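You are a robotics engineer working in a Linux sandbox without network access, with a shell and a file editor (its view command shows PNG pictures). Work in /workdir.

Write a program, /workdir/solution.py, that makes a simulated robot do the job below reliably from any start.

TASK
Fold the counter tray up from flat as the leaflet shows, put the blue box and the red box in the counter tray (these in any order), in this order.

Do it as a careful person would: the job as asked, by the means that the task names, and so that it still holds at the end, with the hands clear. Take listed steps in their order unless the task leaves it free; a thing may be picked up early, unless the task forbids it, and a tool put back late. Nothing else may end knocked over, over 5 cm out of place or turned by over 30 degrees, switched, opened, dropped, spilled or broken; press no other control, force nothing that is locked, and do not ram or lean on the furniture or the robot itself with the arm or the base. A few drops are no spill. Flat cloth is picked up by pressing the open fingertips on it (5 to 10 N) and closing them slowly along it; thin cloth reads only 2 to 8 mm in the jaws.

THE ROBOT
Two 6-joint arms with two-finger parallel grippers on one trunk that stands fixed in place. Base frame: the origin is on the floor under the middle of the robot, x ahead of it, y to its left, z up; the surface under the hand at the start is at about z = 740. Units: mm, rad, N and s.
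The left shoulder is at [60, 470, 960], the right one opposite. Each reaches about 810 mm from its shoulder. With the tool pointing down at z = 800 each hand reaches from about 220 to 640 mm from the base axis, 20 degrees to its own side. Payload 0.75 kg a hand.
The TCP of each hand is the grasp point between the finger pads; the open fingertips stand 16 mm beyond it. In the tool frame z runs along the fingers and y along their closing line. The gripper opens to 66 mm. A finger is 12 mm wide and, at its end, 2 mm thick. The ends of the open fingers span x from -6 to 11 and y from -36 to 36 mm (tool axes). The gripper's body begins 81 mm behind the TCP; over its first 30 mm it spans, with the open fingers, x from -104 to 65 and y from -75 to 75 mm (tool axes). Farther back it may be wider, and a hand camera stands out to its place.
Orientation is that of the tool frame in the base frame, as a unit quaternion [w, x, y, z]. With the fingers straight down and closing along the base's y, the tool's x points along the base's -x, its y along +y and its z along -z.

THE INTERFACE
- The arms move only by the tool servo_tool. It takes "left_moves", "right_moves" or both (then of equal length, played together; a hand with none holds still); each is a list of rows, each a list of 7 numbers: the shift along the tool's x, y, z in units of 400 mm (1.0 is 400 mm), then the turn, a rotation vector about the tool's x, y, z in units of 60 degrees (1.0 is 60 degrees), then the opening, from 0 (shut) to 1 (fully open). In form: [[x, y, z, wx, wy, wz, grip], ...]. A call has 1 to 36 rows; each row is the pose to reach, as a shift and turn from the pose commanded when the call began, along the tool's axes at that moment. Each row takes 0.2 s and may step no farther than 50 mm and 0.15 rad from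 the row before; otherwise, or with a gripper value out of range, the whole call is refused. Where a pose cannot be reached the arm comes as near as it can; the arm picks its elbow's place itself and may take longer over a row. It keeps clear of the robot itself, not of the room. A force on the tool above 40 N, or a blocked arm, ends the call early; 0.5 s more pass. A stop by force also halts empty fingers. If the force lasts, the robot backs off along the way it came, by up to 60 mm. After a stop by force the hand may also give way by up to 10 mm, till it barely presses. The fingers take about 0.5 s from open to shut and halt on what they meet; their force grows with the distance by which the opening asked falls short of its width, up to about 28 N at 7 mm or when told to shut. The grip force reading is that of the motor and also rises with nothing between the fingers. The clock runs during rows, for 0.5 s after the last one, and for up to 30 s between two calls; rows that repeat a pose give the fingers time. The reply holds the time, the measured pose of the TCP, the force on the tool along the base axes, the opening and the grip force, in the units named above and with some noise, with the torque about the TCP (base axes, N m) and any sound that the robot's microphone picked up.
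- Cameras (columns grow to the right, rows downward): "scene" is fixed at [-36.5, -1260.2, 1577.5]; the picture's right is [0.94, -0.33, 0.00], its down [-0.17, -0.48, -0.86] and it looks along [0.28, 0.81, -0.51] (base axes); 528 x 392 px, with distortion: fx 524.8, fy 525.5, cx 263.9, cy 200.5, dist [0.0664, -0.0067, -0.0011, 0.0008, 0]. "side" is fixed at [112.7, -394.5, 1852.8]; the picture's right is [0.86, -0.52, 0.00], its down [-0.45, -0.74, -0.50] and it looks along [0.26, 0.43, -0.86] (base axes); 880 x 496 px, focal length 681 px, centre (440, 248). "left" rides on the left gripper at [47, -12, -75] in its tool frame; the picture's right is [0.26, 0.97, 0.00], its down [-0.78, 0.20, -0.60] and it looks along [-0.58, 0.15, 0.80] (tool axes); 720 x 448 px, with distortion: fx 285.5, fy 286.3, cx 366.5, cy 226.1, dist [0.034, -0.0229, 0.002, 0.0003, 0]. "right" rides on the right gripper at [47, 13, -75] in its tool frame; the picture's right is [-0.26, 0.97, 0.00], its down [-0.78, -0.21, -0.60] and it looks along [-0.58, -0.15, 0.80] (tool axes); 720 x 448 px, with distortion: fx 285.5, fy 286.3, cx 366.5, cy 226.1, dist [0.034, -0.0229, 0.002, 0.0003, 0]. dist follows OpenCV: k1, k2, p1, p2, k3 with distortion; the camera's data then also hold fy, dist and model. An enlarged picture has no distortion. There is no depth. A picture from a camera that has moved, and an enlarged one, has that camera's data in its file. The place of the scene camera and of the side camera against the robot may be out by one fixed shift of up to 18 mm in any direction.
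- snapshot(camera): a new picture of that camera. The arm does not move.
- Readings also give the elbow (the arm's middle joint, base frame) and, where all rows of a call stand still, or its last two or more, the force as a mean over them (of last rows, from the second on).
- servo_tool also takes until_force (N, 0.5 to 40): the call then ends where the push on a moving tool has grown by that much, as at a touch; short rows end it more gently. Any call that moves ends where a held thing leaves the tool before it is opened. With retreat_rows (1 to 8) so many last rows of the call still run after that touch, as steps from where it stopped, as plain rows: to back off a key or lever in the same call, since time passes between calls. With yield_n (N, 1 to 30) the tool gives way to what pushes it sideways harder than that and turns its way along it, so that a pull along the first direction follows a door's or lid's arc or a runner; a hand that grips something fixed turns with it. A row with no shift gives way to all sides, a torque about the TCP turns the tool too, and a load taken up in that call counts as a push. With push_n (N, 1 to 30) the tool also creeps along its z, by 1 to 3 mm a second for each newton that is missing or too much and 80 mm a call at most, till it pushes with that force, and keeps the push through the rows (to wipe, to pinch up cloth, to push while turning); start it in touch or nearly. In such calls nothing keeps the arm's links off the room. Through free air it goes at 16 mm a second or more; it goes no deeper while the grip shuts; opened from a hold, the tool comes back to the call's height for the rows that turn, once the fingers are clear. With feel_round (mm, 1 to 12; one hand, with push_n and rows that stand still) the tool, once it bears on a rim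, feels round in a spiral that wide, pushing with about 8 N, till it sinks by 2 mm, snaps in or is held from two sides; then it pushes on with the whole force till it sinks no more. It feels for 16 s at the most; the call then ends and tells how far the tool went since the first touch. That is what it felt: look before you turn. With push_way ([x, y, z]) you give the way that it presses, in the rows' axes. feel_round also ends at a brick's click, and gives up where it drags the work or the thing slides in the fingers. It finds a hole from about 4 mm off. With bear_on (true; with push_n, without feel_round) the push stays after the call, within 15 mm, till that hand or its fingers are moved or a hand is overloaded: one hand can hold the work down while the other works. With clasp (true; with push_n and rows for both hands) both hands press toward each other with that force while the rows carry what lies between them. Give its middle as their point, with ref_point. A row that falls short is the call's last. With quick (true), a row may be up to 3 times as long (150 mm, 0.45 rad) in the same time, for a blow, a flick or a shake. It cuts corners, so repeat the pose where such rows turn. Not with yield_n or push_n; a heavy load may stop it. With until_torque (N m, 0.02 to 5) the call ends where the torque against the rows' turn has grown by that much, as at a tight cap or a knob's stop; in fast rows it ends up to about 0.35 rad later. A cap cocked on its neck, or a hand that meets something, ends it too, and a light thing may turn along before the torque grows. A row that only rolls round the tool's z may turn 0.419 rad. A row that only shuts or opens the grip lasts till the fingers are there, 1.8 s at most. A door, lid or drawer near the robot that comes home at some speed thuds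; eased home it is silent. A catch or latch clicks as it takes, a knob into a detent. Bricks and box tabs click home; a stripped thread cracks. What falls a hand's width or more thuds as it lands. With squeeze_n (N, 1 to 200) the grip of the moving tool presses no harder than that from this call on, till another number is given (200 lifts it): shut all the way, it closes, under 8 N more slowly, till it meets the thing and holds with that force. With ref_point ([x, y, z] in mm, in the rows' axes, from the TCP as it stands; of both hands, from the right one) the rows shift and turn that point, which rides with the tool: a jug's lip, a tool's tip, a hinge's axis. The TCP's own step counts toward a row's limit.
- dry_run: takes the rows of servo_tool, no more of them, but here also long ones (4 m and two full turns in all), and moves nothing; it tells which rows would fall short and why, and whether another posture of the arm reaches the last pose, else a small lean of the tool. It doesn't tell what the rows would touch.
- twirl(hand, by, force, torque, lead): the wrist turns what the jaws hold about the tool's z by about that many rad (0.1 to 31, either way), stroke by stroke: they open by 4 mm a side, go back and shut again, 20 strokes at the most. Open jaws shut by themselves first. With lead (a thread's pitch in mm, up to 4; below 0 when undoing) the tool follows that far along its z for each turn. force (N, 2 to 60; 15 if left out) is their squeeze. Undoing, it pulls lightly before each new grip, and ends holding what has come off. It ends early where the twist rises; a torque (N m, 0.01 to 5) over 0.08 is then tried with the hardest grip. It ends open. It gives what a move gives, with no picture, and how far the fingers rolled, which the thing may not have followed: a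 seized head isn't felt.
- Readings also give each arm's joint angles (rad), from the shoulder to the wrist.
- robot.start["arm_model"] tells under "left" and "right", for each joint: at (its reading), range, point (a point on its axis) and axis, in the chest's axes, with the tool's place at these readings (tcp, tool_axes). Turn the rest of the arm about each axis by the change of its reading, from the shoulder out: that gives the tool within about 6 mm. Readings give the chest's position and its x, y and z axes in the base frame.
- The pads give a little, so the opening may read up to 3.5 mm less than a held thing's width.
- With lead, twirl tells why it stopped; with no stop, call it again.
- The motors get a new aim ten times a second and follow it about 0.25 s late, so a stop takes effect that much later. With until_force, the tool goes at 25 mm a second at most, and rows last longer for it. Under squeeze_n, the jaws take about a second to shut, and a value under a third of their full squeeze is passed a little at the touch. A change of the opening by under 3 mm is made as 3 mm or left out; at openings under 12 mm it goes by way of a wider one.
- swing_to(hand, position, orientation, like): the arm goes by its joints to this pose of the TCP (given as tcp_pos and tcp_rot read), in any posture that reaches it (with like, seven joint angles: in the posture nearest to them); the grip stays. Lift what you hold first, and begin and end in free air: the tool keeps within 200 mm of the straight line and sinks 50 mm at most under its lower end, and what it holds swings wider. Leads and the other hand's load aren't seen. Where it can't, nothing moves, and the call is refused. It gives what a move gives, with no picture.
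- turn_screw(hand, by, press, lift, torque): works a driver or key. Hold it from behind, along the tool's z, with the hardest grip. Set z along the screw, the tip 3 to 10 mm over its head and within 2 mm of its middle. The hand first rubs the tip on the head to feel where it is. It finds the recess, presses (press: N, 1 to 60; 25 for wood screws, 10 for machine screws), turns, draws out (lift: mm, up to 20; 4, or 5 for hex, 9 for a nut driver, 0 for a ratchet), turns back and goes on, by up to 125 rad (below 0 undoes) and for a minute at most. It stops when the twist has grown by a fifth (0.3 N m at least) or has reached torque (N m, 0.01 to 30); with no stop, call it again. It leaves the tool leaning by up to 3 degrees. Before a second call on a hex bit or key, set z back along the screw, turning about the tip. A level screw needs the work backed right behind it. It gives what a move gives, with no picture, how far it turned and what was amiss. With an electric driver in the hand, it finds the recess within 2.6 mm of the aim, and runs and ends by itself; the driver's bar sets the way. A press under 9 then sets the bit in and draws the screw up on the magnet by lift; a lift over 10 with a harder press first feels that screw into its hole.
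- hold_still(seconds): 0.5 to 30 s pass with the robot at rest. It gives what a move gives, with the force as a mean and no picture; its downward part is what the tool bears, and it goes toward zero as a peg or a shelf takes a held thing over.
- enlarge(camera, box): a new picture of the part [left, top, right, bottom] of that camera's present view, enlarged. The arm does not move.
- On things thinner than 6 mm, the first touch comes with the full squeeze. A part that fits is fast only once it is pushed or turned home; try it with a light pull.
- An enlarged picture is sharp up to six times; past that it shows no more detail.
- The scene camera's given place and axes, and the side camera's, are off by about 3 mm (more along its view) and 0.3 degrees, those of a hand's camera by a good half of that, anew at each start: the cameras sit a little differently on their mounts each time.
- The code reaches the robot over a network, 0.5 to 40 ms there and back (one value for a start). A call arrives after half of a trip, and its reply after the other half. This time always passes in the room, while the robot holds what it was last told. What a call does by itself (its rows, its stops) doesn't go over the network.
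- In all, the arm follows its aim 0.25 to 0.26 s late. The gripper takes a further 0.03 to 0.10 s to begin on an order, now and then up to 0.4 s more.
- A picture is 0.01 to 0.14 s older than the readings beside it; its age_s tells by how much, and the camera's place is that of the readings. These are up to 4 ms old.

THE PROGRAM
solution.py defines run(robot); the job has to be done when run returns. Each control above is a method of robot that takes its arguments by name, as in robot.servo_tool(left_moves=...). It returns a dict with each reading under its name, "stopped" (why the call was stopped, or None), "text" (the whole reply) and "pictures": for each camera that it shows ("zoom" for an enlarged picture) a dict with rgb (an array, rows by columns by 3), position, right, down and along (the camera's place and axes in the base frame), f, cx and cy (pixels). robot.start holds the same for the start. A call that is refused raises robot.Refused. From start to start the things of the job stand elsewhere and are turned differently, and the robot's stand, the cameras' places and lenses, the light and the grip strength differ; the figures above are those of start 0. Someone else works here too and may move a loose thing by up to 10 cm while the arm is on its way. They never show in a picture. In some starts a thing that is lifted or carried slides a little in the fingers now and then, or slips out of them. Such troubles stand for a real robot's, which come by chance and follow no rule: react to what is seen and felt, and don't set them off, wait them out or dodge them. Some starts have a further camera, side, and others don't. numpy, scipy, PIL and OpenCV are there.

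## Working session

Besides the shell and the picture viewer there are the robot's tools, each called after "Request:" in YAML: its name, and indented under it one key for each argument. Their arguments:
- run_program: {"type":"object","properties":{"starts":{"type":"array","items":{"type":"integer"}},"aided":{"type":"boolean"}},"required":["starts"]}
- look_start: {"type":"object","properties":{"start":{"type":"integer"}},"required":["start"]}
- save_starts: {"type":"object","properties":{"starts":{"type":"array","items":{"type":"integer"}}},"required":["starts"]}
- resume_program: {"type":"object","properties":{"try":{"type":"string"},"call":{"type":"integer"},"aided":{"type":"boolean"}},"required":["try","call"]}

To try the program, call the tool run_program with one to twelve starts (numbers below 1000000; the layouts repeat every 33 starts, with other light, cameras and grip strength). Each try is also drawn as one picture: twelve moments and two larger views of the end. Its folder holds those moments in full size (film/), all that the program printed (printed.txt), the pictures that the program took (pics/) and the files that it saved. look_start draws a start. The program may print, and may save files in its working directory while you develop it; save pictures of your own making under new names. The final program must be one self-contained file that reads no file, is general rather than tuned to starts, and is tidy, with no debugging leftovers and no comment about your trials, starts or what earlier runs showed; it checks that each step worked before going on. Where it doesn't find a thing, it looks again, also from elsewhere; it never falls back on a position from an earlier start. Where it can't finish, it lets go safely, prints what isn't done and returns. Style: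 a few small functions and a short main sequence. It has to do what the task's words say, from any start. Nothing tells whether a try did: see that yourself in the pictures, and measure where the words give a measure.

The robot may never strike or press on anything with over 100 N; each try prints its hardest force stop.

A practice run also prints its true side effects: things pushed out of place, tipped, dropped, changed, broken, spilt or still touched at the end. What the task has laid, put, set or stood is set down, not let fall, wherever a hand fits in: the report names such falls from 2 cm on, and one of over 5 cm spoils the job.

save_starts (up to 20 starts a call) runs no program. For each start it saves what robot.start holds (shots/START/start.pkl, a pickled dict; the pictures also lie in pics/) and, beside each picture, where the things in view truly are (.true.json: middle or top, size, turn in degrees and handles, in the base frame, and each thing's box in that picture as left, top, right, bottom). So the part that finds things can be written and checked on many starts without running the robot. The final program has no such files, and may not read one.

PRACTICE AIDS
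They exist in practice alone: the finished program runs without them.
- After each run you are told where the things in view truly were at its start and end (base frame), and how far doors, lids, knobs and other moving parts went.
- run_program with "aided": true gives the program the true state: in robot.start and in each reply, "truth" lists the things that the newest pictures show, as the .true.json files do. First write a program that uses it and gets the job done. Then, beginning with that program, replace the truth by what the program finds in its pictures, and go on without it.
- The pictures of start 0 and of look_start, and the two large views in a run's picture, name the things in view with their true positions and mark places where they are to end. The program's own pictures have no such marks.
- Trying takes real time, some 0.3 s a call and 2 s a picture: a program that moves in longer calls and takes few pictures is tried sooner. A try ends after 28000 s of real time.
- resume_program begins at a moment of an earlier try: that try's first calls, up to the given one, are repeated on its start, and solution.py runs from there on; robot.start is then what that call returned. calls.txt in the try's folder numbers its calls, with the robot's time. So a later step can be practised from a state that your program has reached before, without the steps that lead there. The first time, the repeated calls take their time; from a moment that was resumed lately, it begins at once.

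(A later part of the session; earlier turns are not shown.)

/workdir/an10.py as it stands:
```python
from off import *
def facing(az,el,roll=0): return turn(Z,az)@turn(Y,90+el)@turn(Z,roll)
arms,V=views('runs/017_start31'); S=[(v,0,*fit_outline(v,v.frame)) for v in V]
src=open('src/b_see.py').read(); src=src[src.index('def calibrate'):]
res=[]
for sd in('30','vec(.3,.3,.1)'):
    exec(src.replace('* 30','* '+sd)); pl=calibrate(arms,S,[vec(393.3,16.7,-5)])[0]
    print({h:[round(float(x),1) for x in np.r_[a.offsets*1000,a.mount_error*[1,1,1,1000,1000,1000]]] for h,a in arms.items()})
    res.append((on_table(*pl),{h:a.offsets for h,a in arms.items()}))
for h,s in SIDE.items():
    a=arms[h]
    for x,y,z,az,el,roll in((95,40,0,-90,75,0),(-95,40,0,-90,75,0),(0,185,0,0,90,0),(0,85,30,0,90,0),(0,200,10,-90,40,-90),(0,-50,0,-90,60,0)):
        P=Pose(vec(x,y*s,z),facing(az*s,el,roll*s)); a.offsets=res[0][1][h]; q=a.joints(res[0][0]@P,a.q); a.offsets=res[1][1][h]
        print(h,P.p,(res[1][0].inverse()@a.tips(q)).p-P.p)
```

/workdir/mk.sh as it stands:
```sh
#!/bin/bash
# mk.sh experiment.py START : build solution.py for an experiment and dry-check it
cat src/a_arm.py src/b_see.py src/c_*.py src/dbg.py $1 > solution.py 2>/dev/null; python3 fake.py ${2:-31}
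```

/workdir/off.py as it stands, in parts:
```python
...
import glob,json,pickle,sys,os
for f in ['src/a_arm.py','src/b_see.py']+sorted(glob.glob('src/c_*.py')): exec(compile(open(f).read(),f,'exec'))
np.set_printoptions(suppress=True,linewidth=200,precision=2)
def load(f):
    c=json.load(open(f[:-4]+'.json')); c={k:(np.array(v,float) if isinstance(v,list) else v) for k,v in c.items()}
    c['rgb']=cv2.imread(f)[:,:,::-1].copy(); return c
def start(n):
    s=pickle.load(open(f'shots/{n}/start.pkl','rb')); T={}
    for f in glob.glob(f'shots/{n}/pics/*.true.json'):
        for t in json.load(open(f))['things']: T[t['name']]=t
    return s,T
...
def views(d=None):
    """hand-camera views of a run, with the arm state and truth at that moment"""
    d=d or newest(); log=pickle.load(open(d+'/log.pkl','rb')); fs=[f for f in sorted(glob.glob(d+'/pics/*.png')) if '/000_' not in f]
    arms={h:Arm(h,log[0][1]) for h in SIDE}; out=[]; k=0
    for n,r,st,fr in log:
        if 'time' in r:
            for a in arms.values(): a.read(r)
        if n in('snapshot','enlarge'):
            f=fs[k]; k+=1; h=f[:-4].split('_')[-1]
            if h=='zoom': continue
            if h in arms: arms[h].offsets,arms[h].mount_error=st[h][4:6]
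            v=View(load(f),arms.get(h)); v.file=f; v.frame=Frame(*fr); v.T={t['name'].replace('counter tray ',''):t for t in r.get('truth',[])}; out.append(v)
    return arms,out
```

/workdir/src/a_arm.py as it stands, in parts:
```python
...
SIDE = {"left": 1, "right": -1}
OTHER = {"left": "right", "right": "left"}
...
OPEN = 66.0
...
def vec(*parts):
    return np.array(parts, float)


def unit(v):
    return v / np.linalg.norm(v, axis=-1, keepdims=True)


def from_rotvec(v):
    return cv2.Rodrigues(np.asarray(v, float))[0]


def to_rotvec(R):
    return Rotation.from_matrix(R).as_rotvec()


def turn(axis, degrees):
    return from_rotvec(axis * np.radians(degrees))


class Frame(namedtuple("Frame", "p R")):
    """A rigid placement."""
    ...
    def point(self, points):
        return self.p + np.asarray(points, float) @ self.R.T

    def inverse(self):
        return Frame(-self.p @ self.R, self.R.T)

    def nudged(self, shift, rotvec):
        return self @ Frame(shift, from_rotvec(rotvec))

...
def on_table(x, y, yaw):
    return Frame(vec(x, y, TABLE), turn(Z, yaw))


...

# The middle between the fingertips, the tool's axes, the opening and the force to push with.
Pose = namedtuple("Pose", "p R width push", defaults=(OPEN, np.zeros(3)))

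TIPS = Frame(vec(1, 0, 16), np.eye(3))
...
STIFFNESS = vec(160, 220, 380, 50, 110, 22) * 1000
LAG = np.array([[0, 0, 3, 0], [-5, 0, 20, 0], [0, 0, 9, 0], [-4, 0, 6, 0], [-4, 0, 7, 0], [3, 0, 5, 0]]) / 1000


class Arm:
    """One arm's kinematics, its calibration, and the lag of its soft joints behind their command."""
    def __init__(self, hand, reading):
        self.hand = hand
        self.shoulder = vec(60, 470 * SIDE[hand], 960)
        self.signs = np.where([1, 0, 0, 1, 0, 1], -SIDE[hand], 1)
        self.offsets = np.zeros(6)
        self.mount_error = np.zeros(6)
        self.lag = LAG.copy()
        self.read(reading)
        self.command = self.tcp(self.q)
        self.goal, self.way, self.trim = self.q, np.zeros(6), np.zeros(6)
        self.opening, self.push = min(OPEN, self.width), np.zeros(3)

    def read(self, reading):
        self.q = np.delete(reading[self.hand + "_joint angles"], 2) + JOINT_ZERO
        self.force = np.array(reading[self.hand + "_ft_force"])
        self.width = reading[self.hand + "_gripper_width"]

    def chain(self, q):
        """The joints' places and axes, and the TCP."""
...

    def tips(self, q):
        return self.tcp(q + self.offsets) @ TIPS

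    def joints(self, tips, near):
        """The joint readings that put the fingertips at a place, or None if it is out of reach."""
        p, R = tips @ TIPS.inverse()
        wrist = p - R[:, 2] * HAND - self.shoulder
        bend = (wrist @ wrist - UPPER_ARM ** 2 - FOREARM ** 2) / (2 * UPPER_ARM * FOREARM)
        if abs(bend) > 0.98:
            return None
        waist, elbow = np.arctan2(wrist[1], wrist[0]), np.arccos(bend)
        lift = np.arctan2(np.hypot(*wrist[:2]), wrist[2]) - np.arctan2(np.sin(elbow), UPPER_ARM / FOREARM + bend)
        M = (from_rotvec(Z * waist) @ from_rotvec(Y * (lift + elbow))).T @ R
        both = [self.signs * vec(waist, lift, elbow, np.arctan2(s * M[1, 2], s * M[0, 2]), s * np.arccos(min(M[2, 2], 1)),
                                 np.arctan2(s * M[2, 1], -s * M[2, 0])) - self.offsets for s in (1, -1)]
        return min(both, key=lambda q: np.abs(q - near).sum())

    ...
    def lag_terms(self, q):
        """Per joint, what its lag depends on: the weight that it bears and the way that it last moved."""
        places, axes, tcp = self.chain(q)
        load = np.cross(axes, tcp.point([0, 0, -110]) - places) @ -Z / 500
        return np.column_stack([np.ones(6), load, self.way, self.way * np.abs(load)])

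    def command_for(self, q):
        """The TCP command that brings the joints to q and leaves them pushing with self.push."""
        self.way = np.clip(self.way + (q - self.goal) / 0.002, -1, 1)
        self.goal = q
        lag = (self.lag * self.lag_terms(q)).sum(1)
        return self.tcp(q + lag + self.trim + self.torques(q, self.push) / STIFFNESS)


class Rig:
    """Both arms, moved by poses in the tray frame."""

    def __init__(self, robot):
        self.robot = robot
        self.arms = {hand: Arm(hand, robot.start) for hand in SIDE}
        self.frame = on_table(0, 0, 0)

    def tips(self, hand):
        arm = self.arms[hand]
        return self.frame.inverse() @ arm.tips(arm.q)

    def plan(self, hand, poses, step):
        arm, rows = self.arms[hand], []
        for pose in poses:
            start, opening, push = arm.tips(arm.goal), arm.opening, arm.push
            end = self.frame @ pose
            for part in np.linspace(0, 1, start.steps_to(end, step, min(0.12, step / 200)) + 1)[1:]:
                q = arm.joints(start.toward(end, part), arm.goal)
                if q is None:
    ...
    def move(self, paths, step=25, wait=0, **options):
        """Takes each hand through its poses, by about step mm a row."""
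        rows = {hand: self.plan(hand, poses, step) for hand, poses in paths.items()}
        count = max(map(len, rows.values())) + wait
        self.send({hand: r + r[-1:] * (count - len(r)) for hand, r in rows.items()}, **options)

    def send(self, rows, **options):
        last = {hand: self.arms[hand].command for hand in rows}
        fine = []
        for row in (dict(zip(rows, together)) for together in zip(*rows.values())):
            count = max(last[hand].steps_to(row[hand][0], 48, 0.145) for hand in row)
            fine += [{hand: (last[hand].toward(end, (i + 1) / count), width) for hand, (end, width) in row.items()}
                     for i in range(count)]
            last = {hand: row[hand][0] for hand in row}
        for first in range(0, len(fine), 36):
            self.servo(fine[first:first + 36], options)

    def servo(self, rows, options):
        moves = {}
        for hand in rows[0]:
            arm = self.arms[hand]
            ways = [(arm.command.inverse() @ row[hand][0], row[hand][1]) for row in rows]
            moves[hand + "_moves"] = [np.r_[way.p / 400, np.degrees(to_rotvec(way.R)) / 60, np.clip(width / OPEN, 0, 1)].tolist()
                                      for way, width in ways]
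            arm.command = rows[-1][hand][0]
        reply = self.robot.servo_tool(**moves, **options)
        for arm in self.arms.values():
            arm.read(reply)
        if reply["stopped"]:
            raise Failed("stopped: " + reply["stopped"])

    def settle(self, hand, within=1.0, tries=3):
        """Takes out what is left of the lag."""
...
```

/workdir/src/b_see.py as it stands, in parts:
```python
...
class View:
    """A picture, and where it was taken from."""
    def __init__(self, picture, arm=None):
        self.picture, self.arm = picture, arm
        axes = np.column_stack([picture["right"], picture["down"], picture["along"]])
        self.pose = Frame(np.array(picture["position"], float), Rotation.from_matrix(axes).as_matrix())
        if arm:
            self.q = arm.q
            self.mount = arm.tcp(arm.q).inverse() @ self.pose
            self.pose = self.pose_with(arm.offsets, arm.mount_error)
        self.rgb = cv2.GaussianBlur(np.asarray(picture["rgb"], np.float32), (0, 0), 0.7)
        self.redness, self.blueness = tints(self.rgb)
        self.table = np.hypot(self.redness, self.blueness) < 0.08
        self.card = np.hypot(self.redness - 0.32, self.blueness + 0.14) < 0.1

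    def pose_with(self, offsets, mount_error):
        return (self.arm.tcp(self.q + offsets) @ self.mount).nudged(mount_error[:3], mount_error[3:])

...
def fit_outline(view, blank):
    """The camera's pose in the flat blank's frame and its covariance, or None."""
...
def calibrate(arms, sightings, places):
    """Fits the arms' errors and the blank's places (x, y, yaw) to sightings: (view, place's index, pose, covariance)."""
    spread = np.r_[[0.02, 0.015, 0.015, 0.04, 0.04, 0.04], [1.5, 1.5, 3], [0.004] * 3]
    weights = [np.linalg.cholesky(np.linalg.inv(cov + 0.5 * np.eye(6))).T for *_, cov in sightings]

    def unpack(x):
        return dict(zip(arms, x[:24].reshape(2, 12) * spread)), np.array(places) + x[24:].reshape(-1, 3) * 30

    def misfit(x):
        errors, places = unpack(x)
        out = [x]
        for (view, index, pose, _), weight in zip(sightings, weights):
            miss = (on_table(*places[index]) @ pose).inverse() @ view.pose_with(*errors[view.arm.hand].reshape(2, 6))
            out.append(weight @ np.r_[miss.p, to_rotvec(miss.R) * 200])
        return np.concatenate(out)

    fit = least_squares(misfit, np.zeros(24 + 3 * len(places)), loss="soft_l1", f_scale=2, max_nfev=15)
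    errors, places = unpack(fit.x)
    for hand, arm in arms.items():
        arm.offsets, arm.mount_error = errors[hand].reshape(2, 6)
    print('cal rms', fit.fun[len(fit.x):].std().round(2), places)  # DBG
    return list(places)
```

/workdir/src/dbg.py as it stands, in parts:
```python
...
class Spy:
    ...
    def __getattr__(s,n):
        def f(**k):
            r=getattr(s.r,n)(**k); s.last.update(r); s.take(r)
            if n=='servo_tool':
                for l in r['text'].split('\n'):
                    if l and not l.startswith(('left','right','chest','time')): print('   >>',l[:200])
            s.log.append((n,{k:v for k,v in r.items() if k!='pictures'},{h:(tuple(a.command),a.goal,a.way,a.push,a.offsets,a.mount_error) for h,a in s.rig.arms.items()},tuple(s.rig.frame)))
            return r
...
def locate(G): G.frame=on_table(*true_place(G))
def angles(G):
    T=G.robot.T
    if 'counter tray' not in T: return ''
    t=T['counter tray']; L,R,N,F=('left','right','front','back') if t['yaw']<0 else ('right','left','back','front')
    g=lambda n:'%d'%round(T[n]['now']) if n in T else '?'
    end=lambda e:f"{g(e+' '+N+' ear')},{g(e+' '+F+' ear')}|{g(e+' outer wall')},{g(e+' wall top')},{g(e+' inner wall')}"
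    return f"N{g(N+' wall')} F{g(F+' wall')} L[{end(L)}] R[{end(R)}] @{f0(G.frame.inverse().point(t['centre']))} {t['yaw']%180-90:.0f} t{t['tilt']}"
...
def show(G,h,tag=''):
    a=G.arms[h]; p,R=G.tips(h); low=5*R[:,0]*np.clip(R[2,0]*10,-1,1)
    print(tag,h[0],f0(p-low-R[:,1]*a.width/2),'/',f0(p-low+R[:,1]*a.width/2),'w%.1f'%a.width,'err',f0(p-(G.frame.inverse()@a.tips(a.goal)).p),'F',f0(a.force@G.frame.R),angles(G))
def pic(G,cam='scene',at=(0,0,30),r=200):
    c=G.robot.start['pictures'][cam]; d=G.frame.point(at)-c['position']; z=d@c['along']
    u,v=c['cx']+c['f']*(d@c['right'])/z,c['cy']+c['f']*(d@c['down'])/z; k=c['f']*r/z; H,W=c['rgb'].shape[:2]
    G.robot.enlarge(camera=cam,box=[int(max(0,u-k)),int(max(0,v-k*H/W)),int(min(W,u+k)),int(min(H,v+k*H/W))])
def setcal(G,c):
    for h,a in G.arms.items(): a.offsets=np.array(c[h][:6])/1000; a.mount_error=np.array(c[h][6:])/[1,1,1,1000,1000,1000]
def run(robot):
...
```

```bash
cd /workdir; cat > an11.py <<'E'
from off import *
def trueplace(T):
    n=[k for k in T if 'ear' in k or 'inner' in k]; t=T['counter tray']; x0=vec(*t['centre'][:2],t['yaw']%180-90)
    P=np.array([T[k]['handles'][0] for k in n]+[T[k]['centre'] for k in n]); L=on_table(*x0).inverse().point(P)
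    A=np.abs(L[:,:2]); A=np.array([A[np.linalg.norm(A-a,axis=1)<8].mean(0) for a in A]); A[A<5]=0; L[:,:2]=A*np.sign(L[:,:2])
    return least_squares(lambda x:(on_table(*x).point(L)-P)[:,:2].ravel(),x0).x
D=[]
for d in('runs/007_start13','runs/007_start6'):
    log=pickle.load(open(d+'/log.pkl','rb')); T={}
    for l in log: T.update({t['name']:t for t in l[1]['truth']})
    B=on_table(*trueplace(T))
    for h in SIDE:
        fs=sorted(glob.glob(d+f'/pics/*_{h}.png'))[1:]; a=Arm(h,log[0][1]); S=[]
        for tag,r,cmd in log:
            if 'time' in r: a.read(r)
            if tag=='snap'+h:
                v=View(load(fs.pop(0)),a); f=fit_outline(v,B)
                if f: S.append((v.q,tuple(v.mount),tuple(B@f[0]),f[1]))
        D.append((d,h,S))
arms,V=views('runs/017_start31'); T={}
for v in V: T.update(v.T)
print(trueplace(T)); B=on_table(*trueplace(T))
for h in SIDE: D.append(('31',h,[(v.q,tuple(v.mount),tuple(B@f[0]),f[1]) for v in V if v.arm.hand==h for f in [fit_outline(v,B)]]))
pickle.dump(D,open('cal.pkl','wb'))
E
python3 an11.py; cat > an12.py <<'E'
from off import *
np.set_printoptions(precision=1)
s,_=start(0)
base=dict(off=[.02,.015,.015,.04,.04,.04],mnt=[1.5,1.5,3,.004,.004,.004],sag=[0]*6,bas=[0]*6,scl=[0]*6,lnk=[0]*3)
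for d,h,S in pickle.load(open('cal.pkl','rb')):
    a=Arm(h,s); W=[np.linalg.cholesky(np.linalg.inv(c*.3+.1*np.eye(6))).T for *_,c in S]; print(d,h,len(S))
    for k,val in(('off',base['off']),('sag',[0,.02,.02,.1,.1,0]),('bas',[4,4,4,.005,.005,0]),('scl',[.01]*6),('lnk',[3,3,3])):
        sp=dict(base,**{k:val}); spread=np.concatenate(list(sp.values())); on=spread>0
        def f(y):
            x=spread*0; x[on]=y*spread[on]; o=[y]
            for (q,m,p,c),w in zip(S,W):
                pl,ax,t=a.chain(q+x[:6]+x[12:18]*a.lag_terms(q)[:,1]+x[24:30]*q); t=Frame(t.p+unit(pl[2]-pl[1])*x[30]+unit(pl[3]-pl[2])*x[31]+t.R[:,2]*x[32],t.R)
                E=from_rotvec(x[21:24]); t=Frame(a.shoulder+x[18:21]+E@(t.p-a.shoulder),E@t.R)
                miss=Frame(*p).inverse()@(t@Frame(*m)).nudged(x[6:9],x[9:12]); o.append(w@np.r_[miss.p,to_rotvec(miss.R)*200])
            f.x=x; return np.concatenate(o)
        r=least_squares(f,np.zeros(on.sum()),loss='soft_l1',f_scale=2,max_nfev=12); f(r.x); i=list(sp).index(k)*6
        print('  ',k,'cost %.0f'%r.cost,f.x[:6]*1000,f.x[6:9],f.x[i:i+6]*np.where(np.array(val)<1,1000,1) if i else '')
E
python3 an12.py
```

```text
[393.33  16.67  -4.99]
runs/007_start13 left 17
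   off cost 50 [ 14.6   8.7 -10.3 -24.5  12.5  38. ] [-1.1  0.2  2.8] 
   sag cost 48 [ 15.1  14.5 -16.3 -23.6  11.5  38.2] [-1.1  0.2  2.5] [ 0.  -6.4 11.9 21.5 -6.6  0. ]
   bas cost 34 [ 11.   -3.1   1.3 -26.8  12.6  35. ] [-0.8  1.   0.8] [ 2.9 -3.8 -2.6 -1.4  3.   0. ]
   scl cost 31 [ 20.3  19.7  -2.3 -24.   13.9  38.2] [-0.9  0.5  1.3] [-10.7 -13.3  -6.   -1.   -3.8  -1.6]
   lnk cost 50 [ 14.7   7.8 -10.5 -24.7  13.1  38.7] [-1.2  0.6  2.3] [-0.6  0.2  0.4]
runs/007_start13 right 17
   off cost 78 [ -3.2  15.5 -22.6   8.1  34.4  23.5] [2.  1.  3.4] 
   sag cost 72 [ -2.9  25.2 -26.    5.9  34.8  24.3] [1.7 1.  3.2] [  0.  -10.4   4.2 -15.5   4.8   0. ]
   bas cost 32 [-3.5 -0.9 -5.6  6.1 33.  20.8] [0.7 0.4 2.2] [ 5.8  3.  -0.5  2.   7.4  0. ]
   scl cost 52 [  4.9  26.6 -23.4   8.8  35.7  24. ] [1.1 1.5 1.9] [-13.1 -10.7  -2.2  -0.6  -2.5  -2.2]
   lnk cost 71 [ -3.9   9.3 -15.    8.   35.1  22.7] [1.6 0.8 3.2] [1.5 2.2 0.4]
runs/007_start6 left 17
   off cost 87 [-11.1  11.  -13.3  18.1  36.2 -10.2] [0.3 0.2 4.4] 
   sag cost 80 [-10.5  20.9 -17.7  15.4  34.4 -11. ] [0.2 0.4 4. ] [  0.  -11.2   8.9 -49.5 -26.4   0. ]
   bas cost 33 [ -7.3  -0.4   6.4  17.7  32.  -10.8] [ 0.6 -0.4  3.3] [ 6.8 -0.8 -1.9 -5.6 -1.6  0. ]
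   scl cost 61 [ -3.   22.4 -11.4  19.   35.1 -10.9] [0.7 0.7 2.6] [-16.7 -12.4  -3.2   0.6  -0.7  -3.2]
   lnk cost 84 [-11.3   7.2  -8.1  18.1  36.1 -11.2] [0.5 0.7 3.9] [1.3 1.2 1.1]
runs/007_start6 right 17
   off cost 29 [-21.9   2.1  -2.7  58.9   4.2 -31. ] [-0.7  0.2  1.4] 
   sag cost 29 [-22.    3.5  -2.2  59.3   4.3 -31.5] [-0.7  0.2  1.4] [ 0.  -1.3 -1.4 -1.9 -5.4  0. ]
   bas cost 19 [-19.3   3.2  -0.4  57.9   2.8 -29.1] [-0.6 -0.5  1.5] [ 1.6 -1.3 -0.6  5.1 -1.6  0. ]
   scl cost 24 [-18.5   6.2  -0.6  60.3   3.5 -30.8] [-1.   0.4  0.9] [-5.3 -3.9 -2.1 -1.1  0.4 -1.6]
   lnk cost 28 [-21.7   1.8  -3.6  58.9   4.3 -30.5] [-0.6  0.4  1.3] [-0.7  0.   0.1]
31 left 5
   off cost 48 [  2.2 -12.6  23.9  24.3 -55.2  77.3] [-3.1 -1.1 -2.7] 
   sag cost 43 [  1.  -24.4  19.6  27.6 -54.4  74.6] [-3.1 -1.1 -2.6] [   0.    13.9    8.2   15.1 -105.1    0. ]
   bas cost 14 [ -7.9   1.1  -0.4  17.4 -44.   72.2] [-2.1 -0.2 -0.4] [-9.   0.3 -0.2 -7.3  3.4  0. ]
   scl cost 36 [  0.9 -13.1  55.8  26.4 -39.8  76.2] [-2.9 -1.1 -2.1] [  0.8  -4.9 -18.3  -2.5 -15.5   0.7]
   lnk cost 14 [  3.8   5.5  -6.2  24.3 -46.   80.4] [-2.4 -0.3 -3.4] [-6.6 -4.9 -1.7]
31 right 5
   off cost 25 [-10.6  -8.4  11.2  45.7 -17.3  14.6] [-0.1 -0.4  2.3] 
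   sag cost 23 [-11.3 -12.   10.5  44.7 -19.1  14.4] [ 0.2 -0.4  2.3] [  0.    4.    3.  -21.7 101.8   0. ]
   bas cost 9 [-16.7  -2.1   0.2  40.  -12.7  11.9] [-0.2  0.4  3. ] [-4.3 -0.2 -1.2  7.7  4.1  0. ]
   scl cost 19 [-8.9 -7.4 24.3 46.8 -9.6 12.3] [ 0.1 -0.3  1.8] [ -3.9  -0.   -7.5   2.  -11.3  -0.2]
   lnk cost 12 [-10.    2.9  -7.9  46.  -11.7  15.9] [-0.3  0.6  1. ] [-4.8 -2.6 -0.6]
```

```bash
cd /workdir
python3 - <<'E'
s=open('src/a_arm.py').read()
s=s.replace('''LAG = np.array([[0, 0, 3, 0], [-5, 0, 20, 0], [0, 0, 9, 0], [-4, 0, 6, 0], [-4, 0, 7, 0], [3, 0, 5, 0]]) / 1000
''','''LAG = np.array([[0, 0, 3, 0], [11, -24, 6, 14], [2, -5, 6, 4], [0, -3, 3, 2], [0, -3, 5, 0], [0, 0, 3, 0]]) / 1000
LAG_DOUBT = np.array([[1, 0, 1, 0], [4, 4, 4, 4], [3, 3, 3, 3], [3, 5, 2, 3], [3, 5, 2, 3], [2, 0, 1, 0]]) / 1000
''')
s=s.replace('''        self.offsets = np.zeros(6)
        self.mount_error = np.zeros(6)
        self.lag = LAG.copy()
        self.read(reading)
        self.command = self.tcp(self.q)
        self.goal, self.way, self.trim = self.q, np.zeros(6), np.zeros(6)
        self.opening, self.push = min(OPEN, self.width), np.zeros(3)
''','''        self.errors = np.zeros((3, 6))
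        self.lag, self.doubt = LAG.copy(), np.diag(np.r_[LAG_DOUBT.ravel(), np.zeros(6)] ** 2)
        self.read(reading)
        self.opening = min(OPEN, self.width)
        self.restart()

    def restart(self):
        """Takes the arm's present pose as a rough guess of its command."""
        self.command = self.tcp(self.q)
        self.goal, self.way, self.trim, self.push = self.q, np.zeros(6), np.zeros(6), np.zeros(3)
        self.doubt[24:, 24:] += np.diag(np.repeat([10, 0.03], 3) ** 2)
''')
s=s.replace('''    def tips(self, q):
        return self.tcp(q + self.offsets) @ TIPS
''','''    def base(self, errors):
        shift, tilt = errors[1, :3], from_rotvec(errors[1, 3:])
        return Frame(self.shoulder + shift - tilt @ self.shoulder, tilt)

    def true_tcp(self, q, errors):
        """The TCP, given the errors of the joints' zeros, the arm's base and the camera's mount."""
        return self.base(errors) @ self.tcp(q + errors[0])

    def tips(self, q):
        return self.true_tcp(q, self.errors) @ TIPS
''')
s=s.replace("p, R = tips @ TIPS.inverse()","p, R = self.base(self.errors).inverse() @ tips @ TIPS.inverse()").replace("- self.offsets for","- self.errors[0] for")
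s=s.replace('''/ STIFFNESS)

''','''/ STIFFNESS)

    def learn(self):
        """A Kalman update of the lag and of the command, from where a move through free air has ended."""
        places, axes, tcp = self.chain(self.q)
        moves = np.r_[np.cross(axes, tcp.p - places).T, axes.T * 150]
        by_lag = (moves[:, :, None] * self.lag_terms(self.q)).reshape(6, 24)
        by_command = np.diag(np.repeat([1.0, 150], 3))
        by_command[:3, 3:] = np.cross(np.eye(3), tcp.p - self.shoulder).T
        H = np.c_[by_lag, -by_command]
        miss = np.r_[self.command.p - tcp.p, 150 * to_rotvec(self.command.R @ tcp.R.T)] - by_lag @ self.lag.ravel()
        stuck = moves * (np.abs(self.way) < 1) * LAG[:, 2:].sum(1)
        weight = np.linalg.inv(H @ self.doubt @ H.T + stuck @ stuck.T + 0.6 * np.eye(6))
        if miss @ weight @ miss > 60:
            return
        gain = self.doubt @ H.T @ weight
        self.doubt -= gain @ H @ self.doubt
        lag, shift, tilt = np.split(gain @ miss, [24, 27])
        self.lag += lag.reshape(6, 4)
        self.command = self.displaced(shift, tilt) @ self.command

''')
s=s.replace('''    def base(self, errors):
        shift, tilt = errors[1, :3], from_rotvec(errors[1, 3:])
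        return Frame(self.shoulder + shift - tilt @ self.shoulder, tilt)
''','''    def displaced(self, shift, tilt):
        """A shift, and a turn about the shoulder."""
        R = from_rotvec(tilt)
        return Frame(self.shoulder + shift - R @ self.shoulder, R)
''').replace("self.base(errors)","self.displaced(*errors[1].reshape(2, 3))").replace("self.base(self.errors)","self.displaced(*self.errors[1].reshape(2, 3))")
s=s.replace('''    def send(self, rows''','''    def travel(self, paths, step=35):
        """A move that ends in free air."""
        self.move(paths, step, wait=1)
        for hand in paths:
            self.arms[hand].learn()
            self.arms[hand].trim = np.zeros(6)

    def send(self, rows''')
open('src/a_arm.py','w').write(s)
s=open('src/b_see.py').read()
s=s.replace("self.pose_with(arm.offsets, arm.mount_error)","self.pose_with(arm.errors)")
s=s.replace('''    def pose_with(self, offsets, mount_error):
        return (self.arm.tcp(self.q + offsets) @ self.mount).nudged(mount_error[:3], mount_error[3:])''','''    def pose_with(self, errors):
        return (self.arm.true_tcp(self.q, errors) @ self.mount).nudged(*errors[2].reshape(2, 3))''')
s=s.replace("spread = np.r_[[0.02, 0.015, 0.015, 0.04, 0.04, 0.04], [1.5, 1.5, 3], [0.004] * 3]","spread = np.array([[0.012, 0.005, 0.006, 0.04, 0.04, 0.04], [5, 5, 2, 0.006, 0.006, 0], [1.5, 1.5, 3, 0.004, 0.004, 0.004]])")
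s=s.replace("x[:24].reshape(2, 12) * spread)), np.array(places) + x[24:]","x[:36].reshape(2, 3, 6) * spread)), np.array(places) + x[36:]").replace("np.zeros(24 +","np.zeros(36 +")
s=s.replace("view.pose_with(*errors[view.arm.hand].reshape(2, 6))","view.pose_with(errors[view.arm.hand])").replace("arm.offsets, arm.mount_error = errors[hand].reshape(2, 6)","arm.errors = errors[hand]").replace("cov + 0.5 * np.eye(6)","0.4 * cov + 0.15 * np.eye(6)")
open('src/b_see.py','w').write(s)
s=open('src/dbg.py').read()
s=s.replace("a.offsets,a.mount_error)","a.errors)").replace("a.offsets=np.array(c[h][:6])/1000; a.mount_error=np.array(c[h][6:])/[1,1,1,1000,1000,1000]","a.errors=np.array(c[h])")
open('src/dbg.py','w').write(s)
s=open('off.py').read()
s=s.replace("if h in arms: arms[h].offsets,arms[h].mount_error=st[h][4:6]","if h in arms and st[h][4].ndim==2: arms[h].errors=st[h][4]")
open('off.py','w').write(s)
s=open('an10.py').read()
s=s.replace("a.offsets*1000,a.mount_error*[1,1,1,1000,1000,1000]","0").replace("a.offsets","a.errors").replace("print({h:[round","0 and print({h:[round")
s+="open('src/dbg.py','a').write('CAL31='+repr({h:e.round(4).tolist() for h,e in res[1][1].items()})+'\\n')\n"
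open('an10.py','w').write(s)
E
python3 an10.py; tail -1 src/dbg.py
```

```text
cal rms 0.56 [[400.43  16.29  -5.1 ]]
cal rms 0.56 [[393.34  16.7   -5.  ]]
left [95. 40.  0.] [ 0.05 -0.13 -0.08]
left [-95.  40.   0.] [ 0.02  0.17 -0.12]
left [  0. 185.   0.] [ 0.15  0.01 -0.09]
left [ 0. 85. 30.] [ 0.06  0.01 -0.11]
left [  0. 200.  10.] [ 0.15  0.01 -0.1 ]
left [  0. -50.   0.] [-0.05  0.04 -0.11]
right [ 95. -40.   0.] [ 0.06  0.19 -0.09]
right [-95. -40.   0.] [ 0.06 -0.11 -0.14]
right [   0. -185.    0.] [ 0.15  0.03 -0.11]
right [  0. -85.  30.] [ 0.07  0.05 -0.12]
right [   0. -200.   10.] [ 0.13 -0.   -0.13]
right [ 0. 50.  0.] [-0.01  0.04 -0.11]
CAL31={'left': [[-0.0079, 0.0005, -0.0001, 0.0173, -0.0442, 0.0721], [-8.9122, 0.3048, -0.184, -0.0071, 0.0037, -0.0], [-2.0449, -0.2154, -0.3782, -0.0026, 0.0018, 0.0014]], 'right': [[-0.0162, -0.0006, -0.0004, 0.04, -0.0132, 0.0125], [-4.355, -0.4958, -0.8002, 0.0078, 0.0036, 0.0], [-0.2267, 0.3077, 3.1589, 0.0016, -0.0022, -0.0013]]}
```

```bash
cd /workdir; python3 - <<'E'
s=open('src/a_arm.py').read()
s=s.replace('''        self.move(paths, step, wait=1)
        for hand in paths:
            self.arms[hand].learn()
            self.arms[hand].trim = np.zeros(6)
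''','''        for hand in paths:
            self.arms[hand].trim = np.zeros(6)
        self.move(paths, step, wait=1)
        for hand in paths:
            self.arms[hand].learn()
''')
s=s.replace('''        if reply["stopped"]:
''','''        if reply["stopped"]:
            for hand in rows[0]:
                self.arms[hand].restart()
''')
s=s.replace('''# The middle between the fingertips, the tool's axes, the opening and the force to push with.
Pose = namedtuple("Pose", "p R width push", defaults=(OPEN, np.zeros(3)))
''','''class Pose(namedtuple("Pose", "p R width push", defaults=(OPEN, np.zeros(3)))):
    """The middle between the fingertips, the tool's axes, the opening and the force to push with."""

    def plus(self, shift):
        return self._replace(p=self.p + shift)

    def pushing(self, force):
        return self._replace(push=force)

    def opened(self, width):
        return self._replace(width=width)

    def swung(self, R, about):
        return self._replace(p=about + R @ (self.p - about), R=R @ self.R)


def facing(heading, dip, roll=0):
    """The axes of a tool that points to this heading, so far below the level."""
    return turn(Z, heading) @ turn(Y, 90 + dip) @ turn(Z, roll)


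def fingertip(at, R, side, width=OPEN):
    """The pose that puts at a point the lowest corner of the fingertip on that side of the hand."""
    return Pose(at - R[:, 1] * np.sign(R[:, 1] @ side) * width / 2 + R[:, 0] * np.clip(50 * R[2, 0], -5, 5), R, width)

''')
open('src/a_arm.py','w').write(s)
E
cat > e9.py <<'E'
def crease(G,h,edge,o,R0,deg,**opt):
    k=np.cross(o,Z); P=fingertip(edge+5*o,turn(k,-2.8)@R0,o)
    G.travel({h:[P.plus(60*Z)]}); G.travel({h:[P.plus(8*Z)]})
    G.move({h:[P,P.pushing(-15*Z)]},wait=1); show(G,h,'down')
    G.move({h:[P.pushing(-15*Z).opened(57)]},wait=2); show(G,h,'shut')
    P=Pose(G.tips(h).p*[1,1,0]+P.p*Z,P.R,57,-15*Z); c=edge-55*o+3*Z
    G.move({h:[P.swung(turn(k,d),c) for d in np.linspace(0,deg,8)[1:]]}); show(G,h,'up')
    pic(G,at=edge,r=150)
    G.move({h:[P.swung(turn(k,d),c) for d in np.linspace(deg,deg/2,3)[1:]]}); show(G,h,'half')
    P=P.swung(turn(k,deg/2),c).pushing(0*Z)
    G.move({h:[P,P.opened(66).plus(4*o+5*Z),P.opened(66).plus(4*o+80*Z)]}); print(angles(G))
def exp(G):
    setcal(G,CAL31); locate(G)
    G.travel({h:[Pose(vec(-20,s*230,200),facing(-s*45,90))] for h,s in SIDE.items()})
    crease(G,'left',vec(0,210.3,0),Y,facing(0,90),50); locate(G)
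    crease(G,'left',vec(121.3,40,0),X,facing(-90,72),45); locate(G)
    crease(G,'left',vec(-121.3,40,0),-X,facing(-90,72),45)
E
./mk.sh e9.py
```

```text
calls 22
left [ 0.6  0.3  0.6 -1.8  0.2 -1.2] [1.  1.3 1.6 0.6 1.7 0.9]
right [-0.6  0.   1.5 -0.1  1.2 -0.6] [ 0.7  0.4  1.9 -0.   1.3  0. ]!! joint jump 13 left [ 0.8  1.   1.4 -0.3  0.3 -0.7] [ 0.8  1.   1.4 -1.   0.2 -0.1]
!! joint jump 13 left [ 0.8  1.   1.4 -1.   0.2 -0.1] [ 0.9  1.   1.5 -1.8  0.3  0.7]
!! joint jump 14 left [ 0.9  1.   1.5 -1.8  0.3  0.7] [ 0.8  1.   1.4 -1.1  0.2  0. ]
!! joint jump 14 left [ 0.8  1.   1.4 -1.1  0.2  0. ] [ 0.8  1.   1.4 -0.7  0.2 -0.3]
```

```bash
cd /workdir; sed -i 's/vec(121.3,40,0),X,facing(-90,72)/vec(121.3,65,0),X,facing(-90,84)/; s/vec(-121.3,40,0),-X,facing(-90,72)/vec(-121.3,65,0),-X,facing(-90,84)/' e9.py; ./mk.sh e9.py
```

```text
calls 22
left [ 0.6  0.3  0.4 -1.3  0.5 -1.1] [1.  1.4 1.5 0.5 1.7 0.9]
right [-0.6  0.   1.5 -0.1  1.2 -0.6] [ 0.7  0.4  1.9 -0.   1.3  0. ]!! joint jump 13 left [ 0.9  1.   1.4 -0.9  0.5 -0.1] [ 0.9  1.   1.4 -1.3  0.5  0.3]
```

Request:
run_program:
  starts: [31]
  aided: true

```text
start 31: the program ran to its end; ended at 38 s after 25 calls; force stops 0; side effects: none; picture: runs/018_start31/film.png
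truly, at the start (base frame, mm): counter tray middle [393.0, 17.0, 741.0], turned 85.0 degrees; blue box middle [496.0, 421.0, 761.0], turned 148.0 degrees; counter tray inside top [389.0, 17.0, 743.0], turned 85.0 degrees; red box middle [563.0, -255.0, 761.0], turned -28.0 degrees; long anchor bolt middle [357.0, -570.0, 798.0], turned -90.0 degrees; long anchor bolt middle [301.0, -570.0, 798.0], turned -90.0 degrees; long anchor bolt middle [413.0, -570.0, 798.0], turned -90.0 degrees; long anchor bolt middle [469.0, -570.0, 798.0], turned -90.0 degrees; long slit sleeve middle [357.0, -510.0, 786.0], turned -115.0 degrees; long slit sleeve middle [301.0, -510.0, 786.0], turned -80.0 degrees; drilled bolt holder middle [385.0, -540.0, 757.0], turned -90.0 degrees; long slit sleeve middle [413.0, -510.0, 786.0], turned -55.0 degrees; long slit sleeve middle [469.0, -510.0, 786.0], turned -90.0 degrees; counter tray right inner wall middle [409.0, 200.0, 741.0], turned to 0.0 degrees (shut 90.0, open 0.0); counter tray right wall top middle [407.0, 169.0, 741.0], turned to 0.0 degrees (shut 90.0, open 0.0); counter tray right back ear middle [312.0, 140.0, 741.0], turned to 0.0 degrees (shut 90.0, open 0.0)
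truly, at the end (base frame, mm): counter tray middle [395.0, 16.0, 741.0], turned 85.0 degrees; blue box middle [496.0, 421.0, 761.0], turned 148.0 degrees; counter tray inside top [391.0, 16.0, 743.0], turned 85.0 degrees; red box middle [563.0, -255.0, 761.0], turned -28.0 degrees; counter tray right back ear middle [314.0, 139.0, 742.0], turned to 0.0 degrees (shut 90.0, open 0.0); counter tray back wall middle [302.0, 24.0, 742.0], turned to 0.7 degrees (shut 90.0, open 0.0); counter tray right outer wall middle [406.0, 135.0, 742.0], turned to 0.0 degrees (shut 90.0, open 0.0); counter tray right wall top middle [409.0, 168.0, 742.0], turned to 0.4 degrees (shut 90.0, open 0.0); counter tray right inner wall middle [411.0, 198.0, 751.0], turned to 18.3 degrees (shut 90.0, open 0.0); counter tray left back ear middle [294.0, -92.0, 742.0], turned to 0.0 degrees (shut 90.0, open 0.0); counter tray left inner wall middle [379.0, -168.0, 742.0], turned to 0.0 degrees (shut 90.0, open 0.0); counter tray right front ear middle [497.0, 123.0, 742.0], turned to 0.0 degrees (shut 90.0, open 0.0); counter tray left wall top middle [382.0, -136.0, 742.0], turned to 0.0 degrees (shut 90.0, open 0.0); counter tray front wall middle [488.0, 8.0, 742.0], turned to 0.1 degrees (shut 90.0, open 0.0); counter tray left outer wall middle [385.0, -104.0, 742.0], turned to 0.0 degrees (shut 90.0, open 0.0); counter tray left front ear middle [476.0, -108.0, 742.0], turned to 0.0 degrees (shut 90.0, open 0.0)
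truly, parts that move: counter tray right inner wall turns from 90 (shut) to 0 (open) degrees: 0 at the start, -0.1 to 43.7 on the way, 18.3 at the end; counter tray right wall top turns from 90 (shut) to 0 (open) degrees: 0 at the start, 0 to 8.7 on the way, 0.4 at the end; counter tray right back ear turns from 90 (shut) to 0 (open) degrees: 0 at the start, 0 to 0 on the way, 0 at the end; counter tray left inner wall turns from 90 (shut) to 0 (open) degrees: 0 at the start, 0 to 0 on the way, 0 at the end; counter tray left wall top turns from 90 (shut) to 0 (open) degrees: 0 at the start, 0 to 0 on the way, 0 at the end; counter tray left outer wall turns from 90 (shut) to 0 (open) degrees: 0 at the start, 0 to 0 on the way, 0 at the end; counter tray right outer wall turns from 90 (shut) to 0 (open) degrees: 0 at the start, -0.1 to 0 on the way, 0 at the end; counter tray left back ear turns from 90 (shut) to 0 (open) degrees: 0 at the start, 0 to 0 on the way, 0 at the end
down l -1,149,3 / -1,215,0 w65.6 err -1,-1,0 F 0,0,24 N0 F0 L[0,0|0,0,0] R[0,0|0,0,0] @0,0,2 -5 t0
shut l -2,152,2 / -1,211,-1 w59.6 err -2,-1,-1 F 1,0,24 N0 F0 L[0,0|0,0,0] R[0,0|0,0,0] @1,1,2 -5 t0
up l -1,150,4 / -1,190,45 w57.6 err 0,-3,2 F -8,8,24 N0 F0 L[0,0|0,9,44] R[0,0|0,0,0] @1,1,1 -5 t0
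half l -2,152,3 / -2,206,25 w58.4 err 0,-1,1 F 6,-5,10 N0 F0 L[0,0|0,0,26] R[0,0|0,0,0] @1,1,2 -5 t0
N0 F0 L[0,0|0,0,18] R[0,0|0,0,0] @1,-1,2 -5 t0
down l 61,66,3 / 125,65,0 w64.4 err -1,0,0 F 5,-5,23 N0 F0 L[0,0|0,0,18] R[0,0|0,0,0] @0,0,2 -5 t0
shut l 66,66,3 / 124,66,0 w57.6 err 2,1,0 F -3,1,18 N0 F0 L[0,0|0,0,18] R[0,0|0,0,0] @0,0,2 -5 t0
up l 64,65,4 / 106,65,40 w55.6 err -2,0,0 F -1,-2,14 N0 F0 L[0,0|0,0,18] R[0,0|0,0,0] @0,0,2 -5 t0
half l 65,65,3 / 118,64,22 w56.0 err -2,-1,0 F -9,8,20 N0 F0 L[0,0|0,0,18] R[0,0|0,0,0] @0,0,2 -5 t0
N0 F0 L[0,0|0,0,18] R[0,0|0,0,0] @1,0,1 -5 t0
down l -128,66,0 / -62,66,3 w65.6 err -2,1,0 F 2,-1,23 N0 F0 L[0,0|0,0,18] R[0,0|0,0,0] @0,0,1 -5 t0
shut l -124,66,1 / -66,66,3 w57.6 err -2,1,0 F -5,6,22 N0 F0 L[0,0|0,0,18] R[0,0|0,0,0] @-3,1,2 -4 t0
up l -107,64,40 / -66,64,4 w54.8 err 1,-1,-1 F -9,5,20 N1 F0 L[0,0|0,0,18] R[0,0|0,0,0] @-3,1,2 -4 t0
half l -119,66,22 / -67,65,3 w56.0 err 0,-1,0 F 5,-8,9 N1 F0 L[0,0|0,0,18] R[0,0|0,0,0] @-3,1,2 -4 t0
N1 F0 L[0,0|0,0,18] R[0,0|0,0,0] @0,0,1 -5 t0
```

```bash
cd /workdir
cat > e9.py <<'E'
def crease(G,h,edge,o,R0,deg,**opt):
    k=np.cross(o,Z); P=fingertip(edge+4*o,turn(k,-2.8)@R0,o)
    G.travel({h:[P.plus(90*Z)]}); G.travel({h:[P.plus(8*Z)]})
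    G.move({h:[P,P.pushing(-15*Z)]},wait=1)
    G.move({h:[P.pushing(-15*Z).opened(0)]},squeeze_n=7); show(G,h,'shut')
    w=G.arms[h].width
    P=Pose(G.tips(h).p*[1,1,0]+P.p*Z,P.R,0,-15*Z); c=edge-55*o+3*Z
    G.move({h:[P.swung(turn(k,d),c) for d in np.linspace(0,deg,8)[1:]]}); show(G,h,'up')
    P=P.swung(turn(k,deg),c).pushing(0*Z)
    G.move({h:[P,P.opened(66).plus(4*o+5*Z),P.opened(66).plus(4*o+40*Z)]},squeeze_n=200); print(angles(G))
def raise_wall(G,h,o):
    g=OTHER[h]; k=np.cross(o,Z); R=turn(k,-15)@facing(-90,62); c=64*o+40*Y+1.5*Z
    def A(d,F=1):
        e=turn(k,d)@o; tip=c+57*e-13*turn(k,max(d,70))@o
        return fingertip(tip,R,o).pushing(F*(.035*d*np.cross(k,e)-e*np.clip((70-d)/8,0,3)))
    H=fingertip(vec(33,-40,3),facing(90,60),-X*-1)
    G.travel({h:[A(16,0).plus(12*o+60*Z)],g:[H.plus(100*Z)]}); G.travel({h:[A(16,0).plus(12*o)],g:[H.plus(8*Z)]})
    G.move({g:[H,H.pushing(-18*Z)]})
    G.move({h:[A(16,0),A(16)]}); show(G,h,16)
    for a,b in((16,45),(45,70),(70,100),(100,125)):
        G.move({h:[A(d) for d in np.linspace(a,b,5)[1:]]}); show(G,h,b)
    G.move({g:[H,H.plus(100*Z-60*Y)]})
    for a,b,F in((125,150,1),(150,165,1),(165,175,1),(175,176,2),(175,176,3)):
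        G.move({h:[A(d,F) for d in np.linspace(a,b,3)[1:]]}); show(G,h,b)
    pic(G)
    G.move({h:[A(d,.5) for d in (160,140,120,100)]+[A(70,0),A(70,0).plus(60*Z)]}); print(angles(G))
def exp(G):
    setcal(G,CAL31); locate(G)
    G.travel({h:[Pose(vec(-20,s*230,200),facing(-s*45,90))] for h,s in SIDE.items()})
    for o in(X,-X):
        crease(G,'left',121.3*o+65*Y,o,facing(-90,84),42); locate(G)
    for o in(X,-X):
        raise_wall(G,'left',o); locate(G)
    pic(G)
E
./mk.sh e9.py
```

```text
calls 43
left [ 0.6  0.3  0.3 -1.1  0.2 -1.9] [1.  1.4 1.8 1.1 1.6 0.6]
right [-0.6  0.   1.3 -0.1  0.5 -1.2] [0.8 1.  1.9 0.6 1.3 0. ]!! joint jump 30 left [ 1.   0.7  1.8  0.7  0.2 -1.5] [ 1.   0.7  1.8  1.1  0.2 -1.9]
```

```bash
cd /workdir; sed -i 's/@facing(-90,62); c=64\*o+40\*Y/@facing(-90,70-8*o[0]); c=64*o+55*Y/' e9.py; ./mk.sh e9.py
```

```text
calls 43
left [ 0.6  0.3  0.3 -1.1  0.4 -1.4] [1.1 1.4 1.7 0.6 1.6 0.6]
right [-0.6  0.   1.3 -0.1  0.5 -1.2] [0.8 1.  1.9 0.6 1.3 0. ]
```

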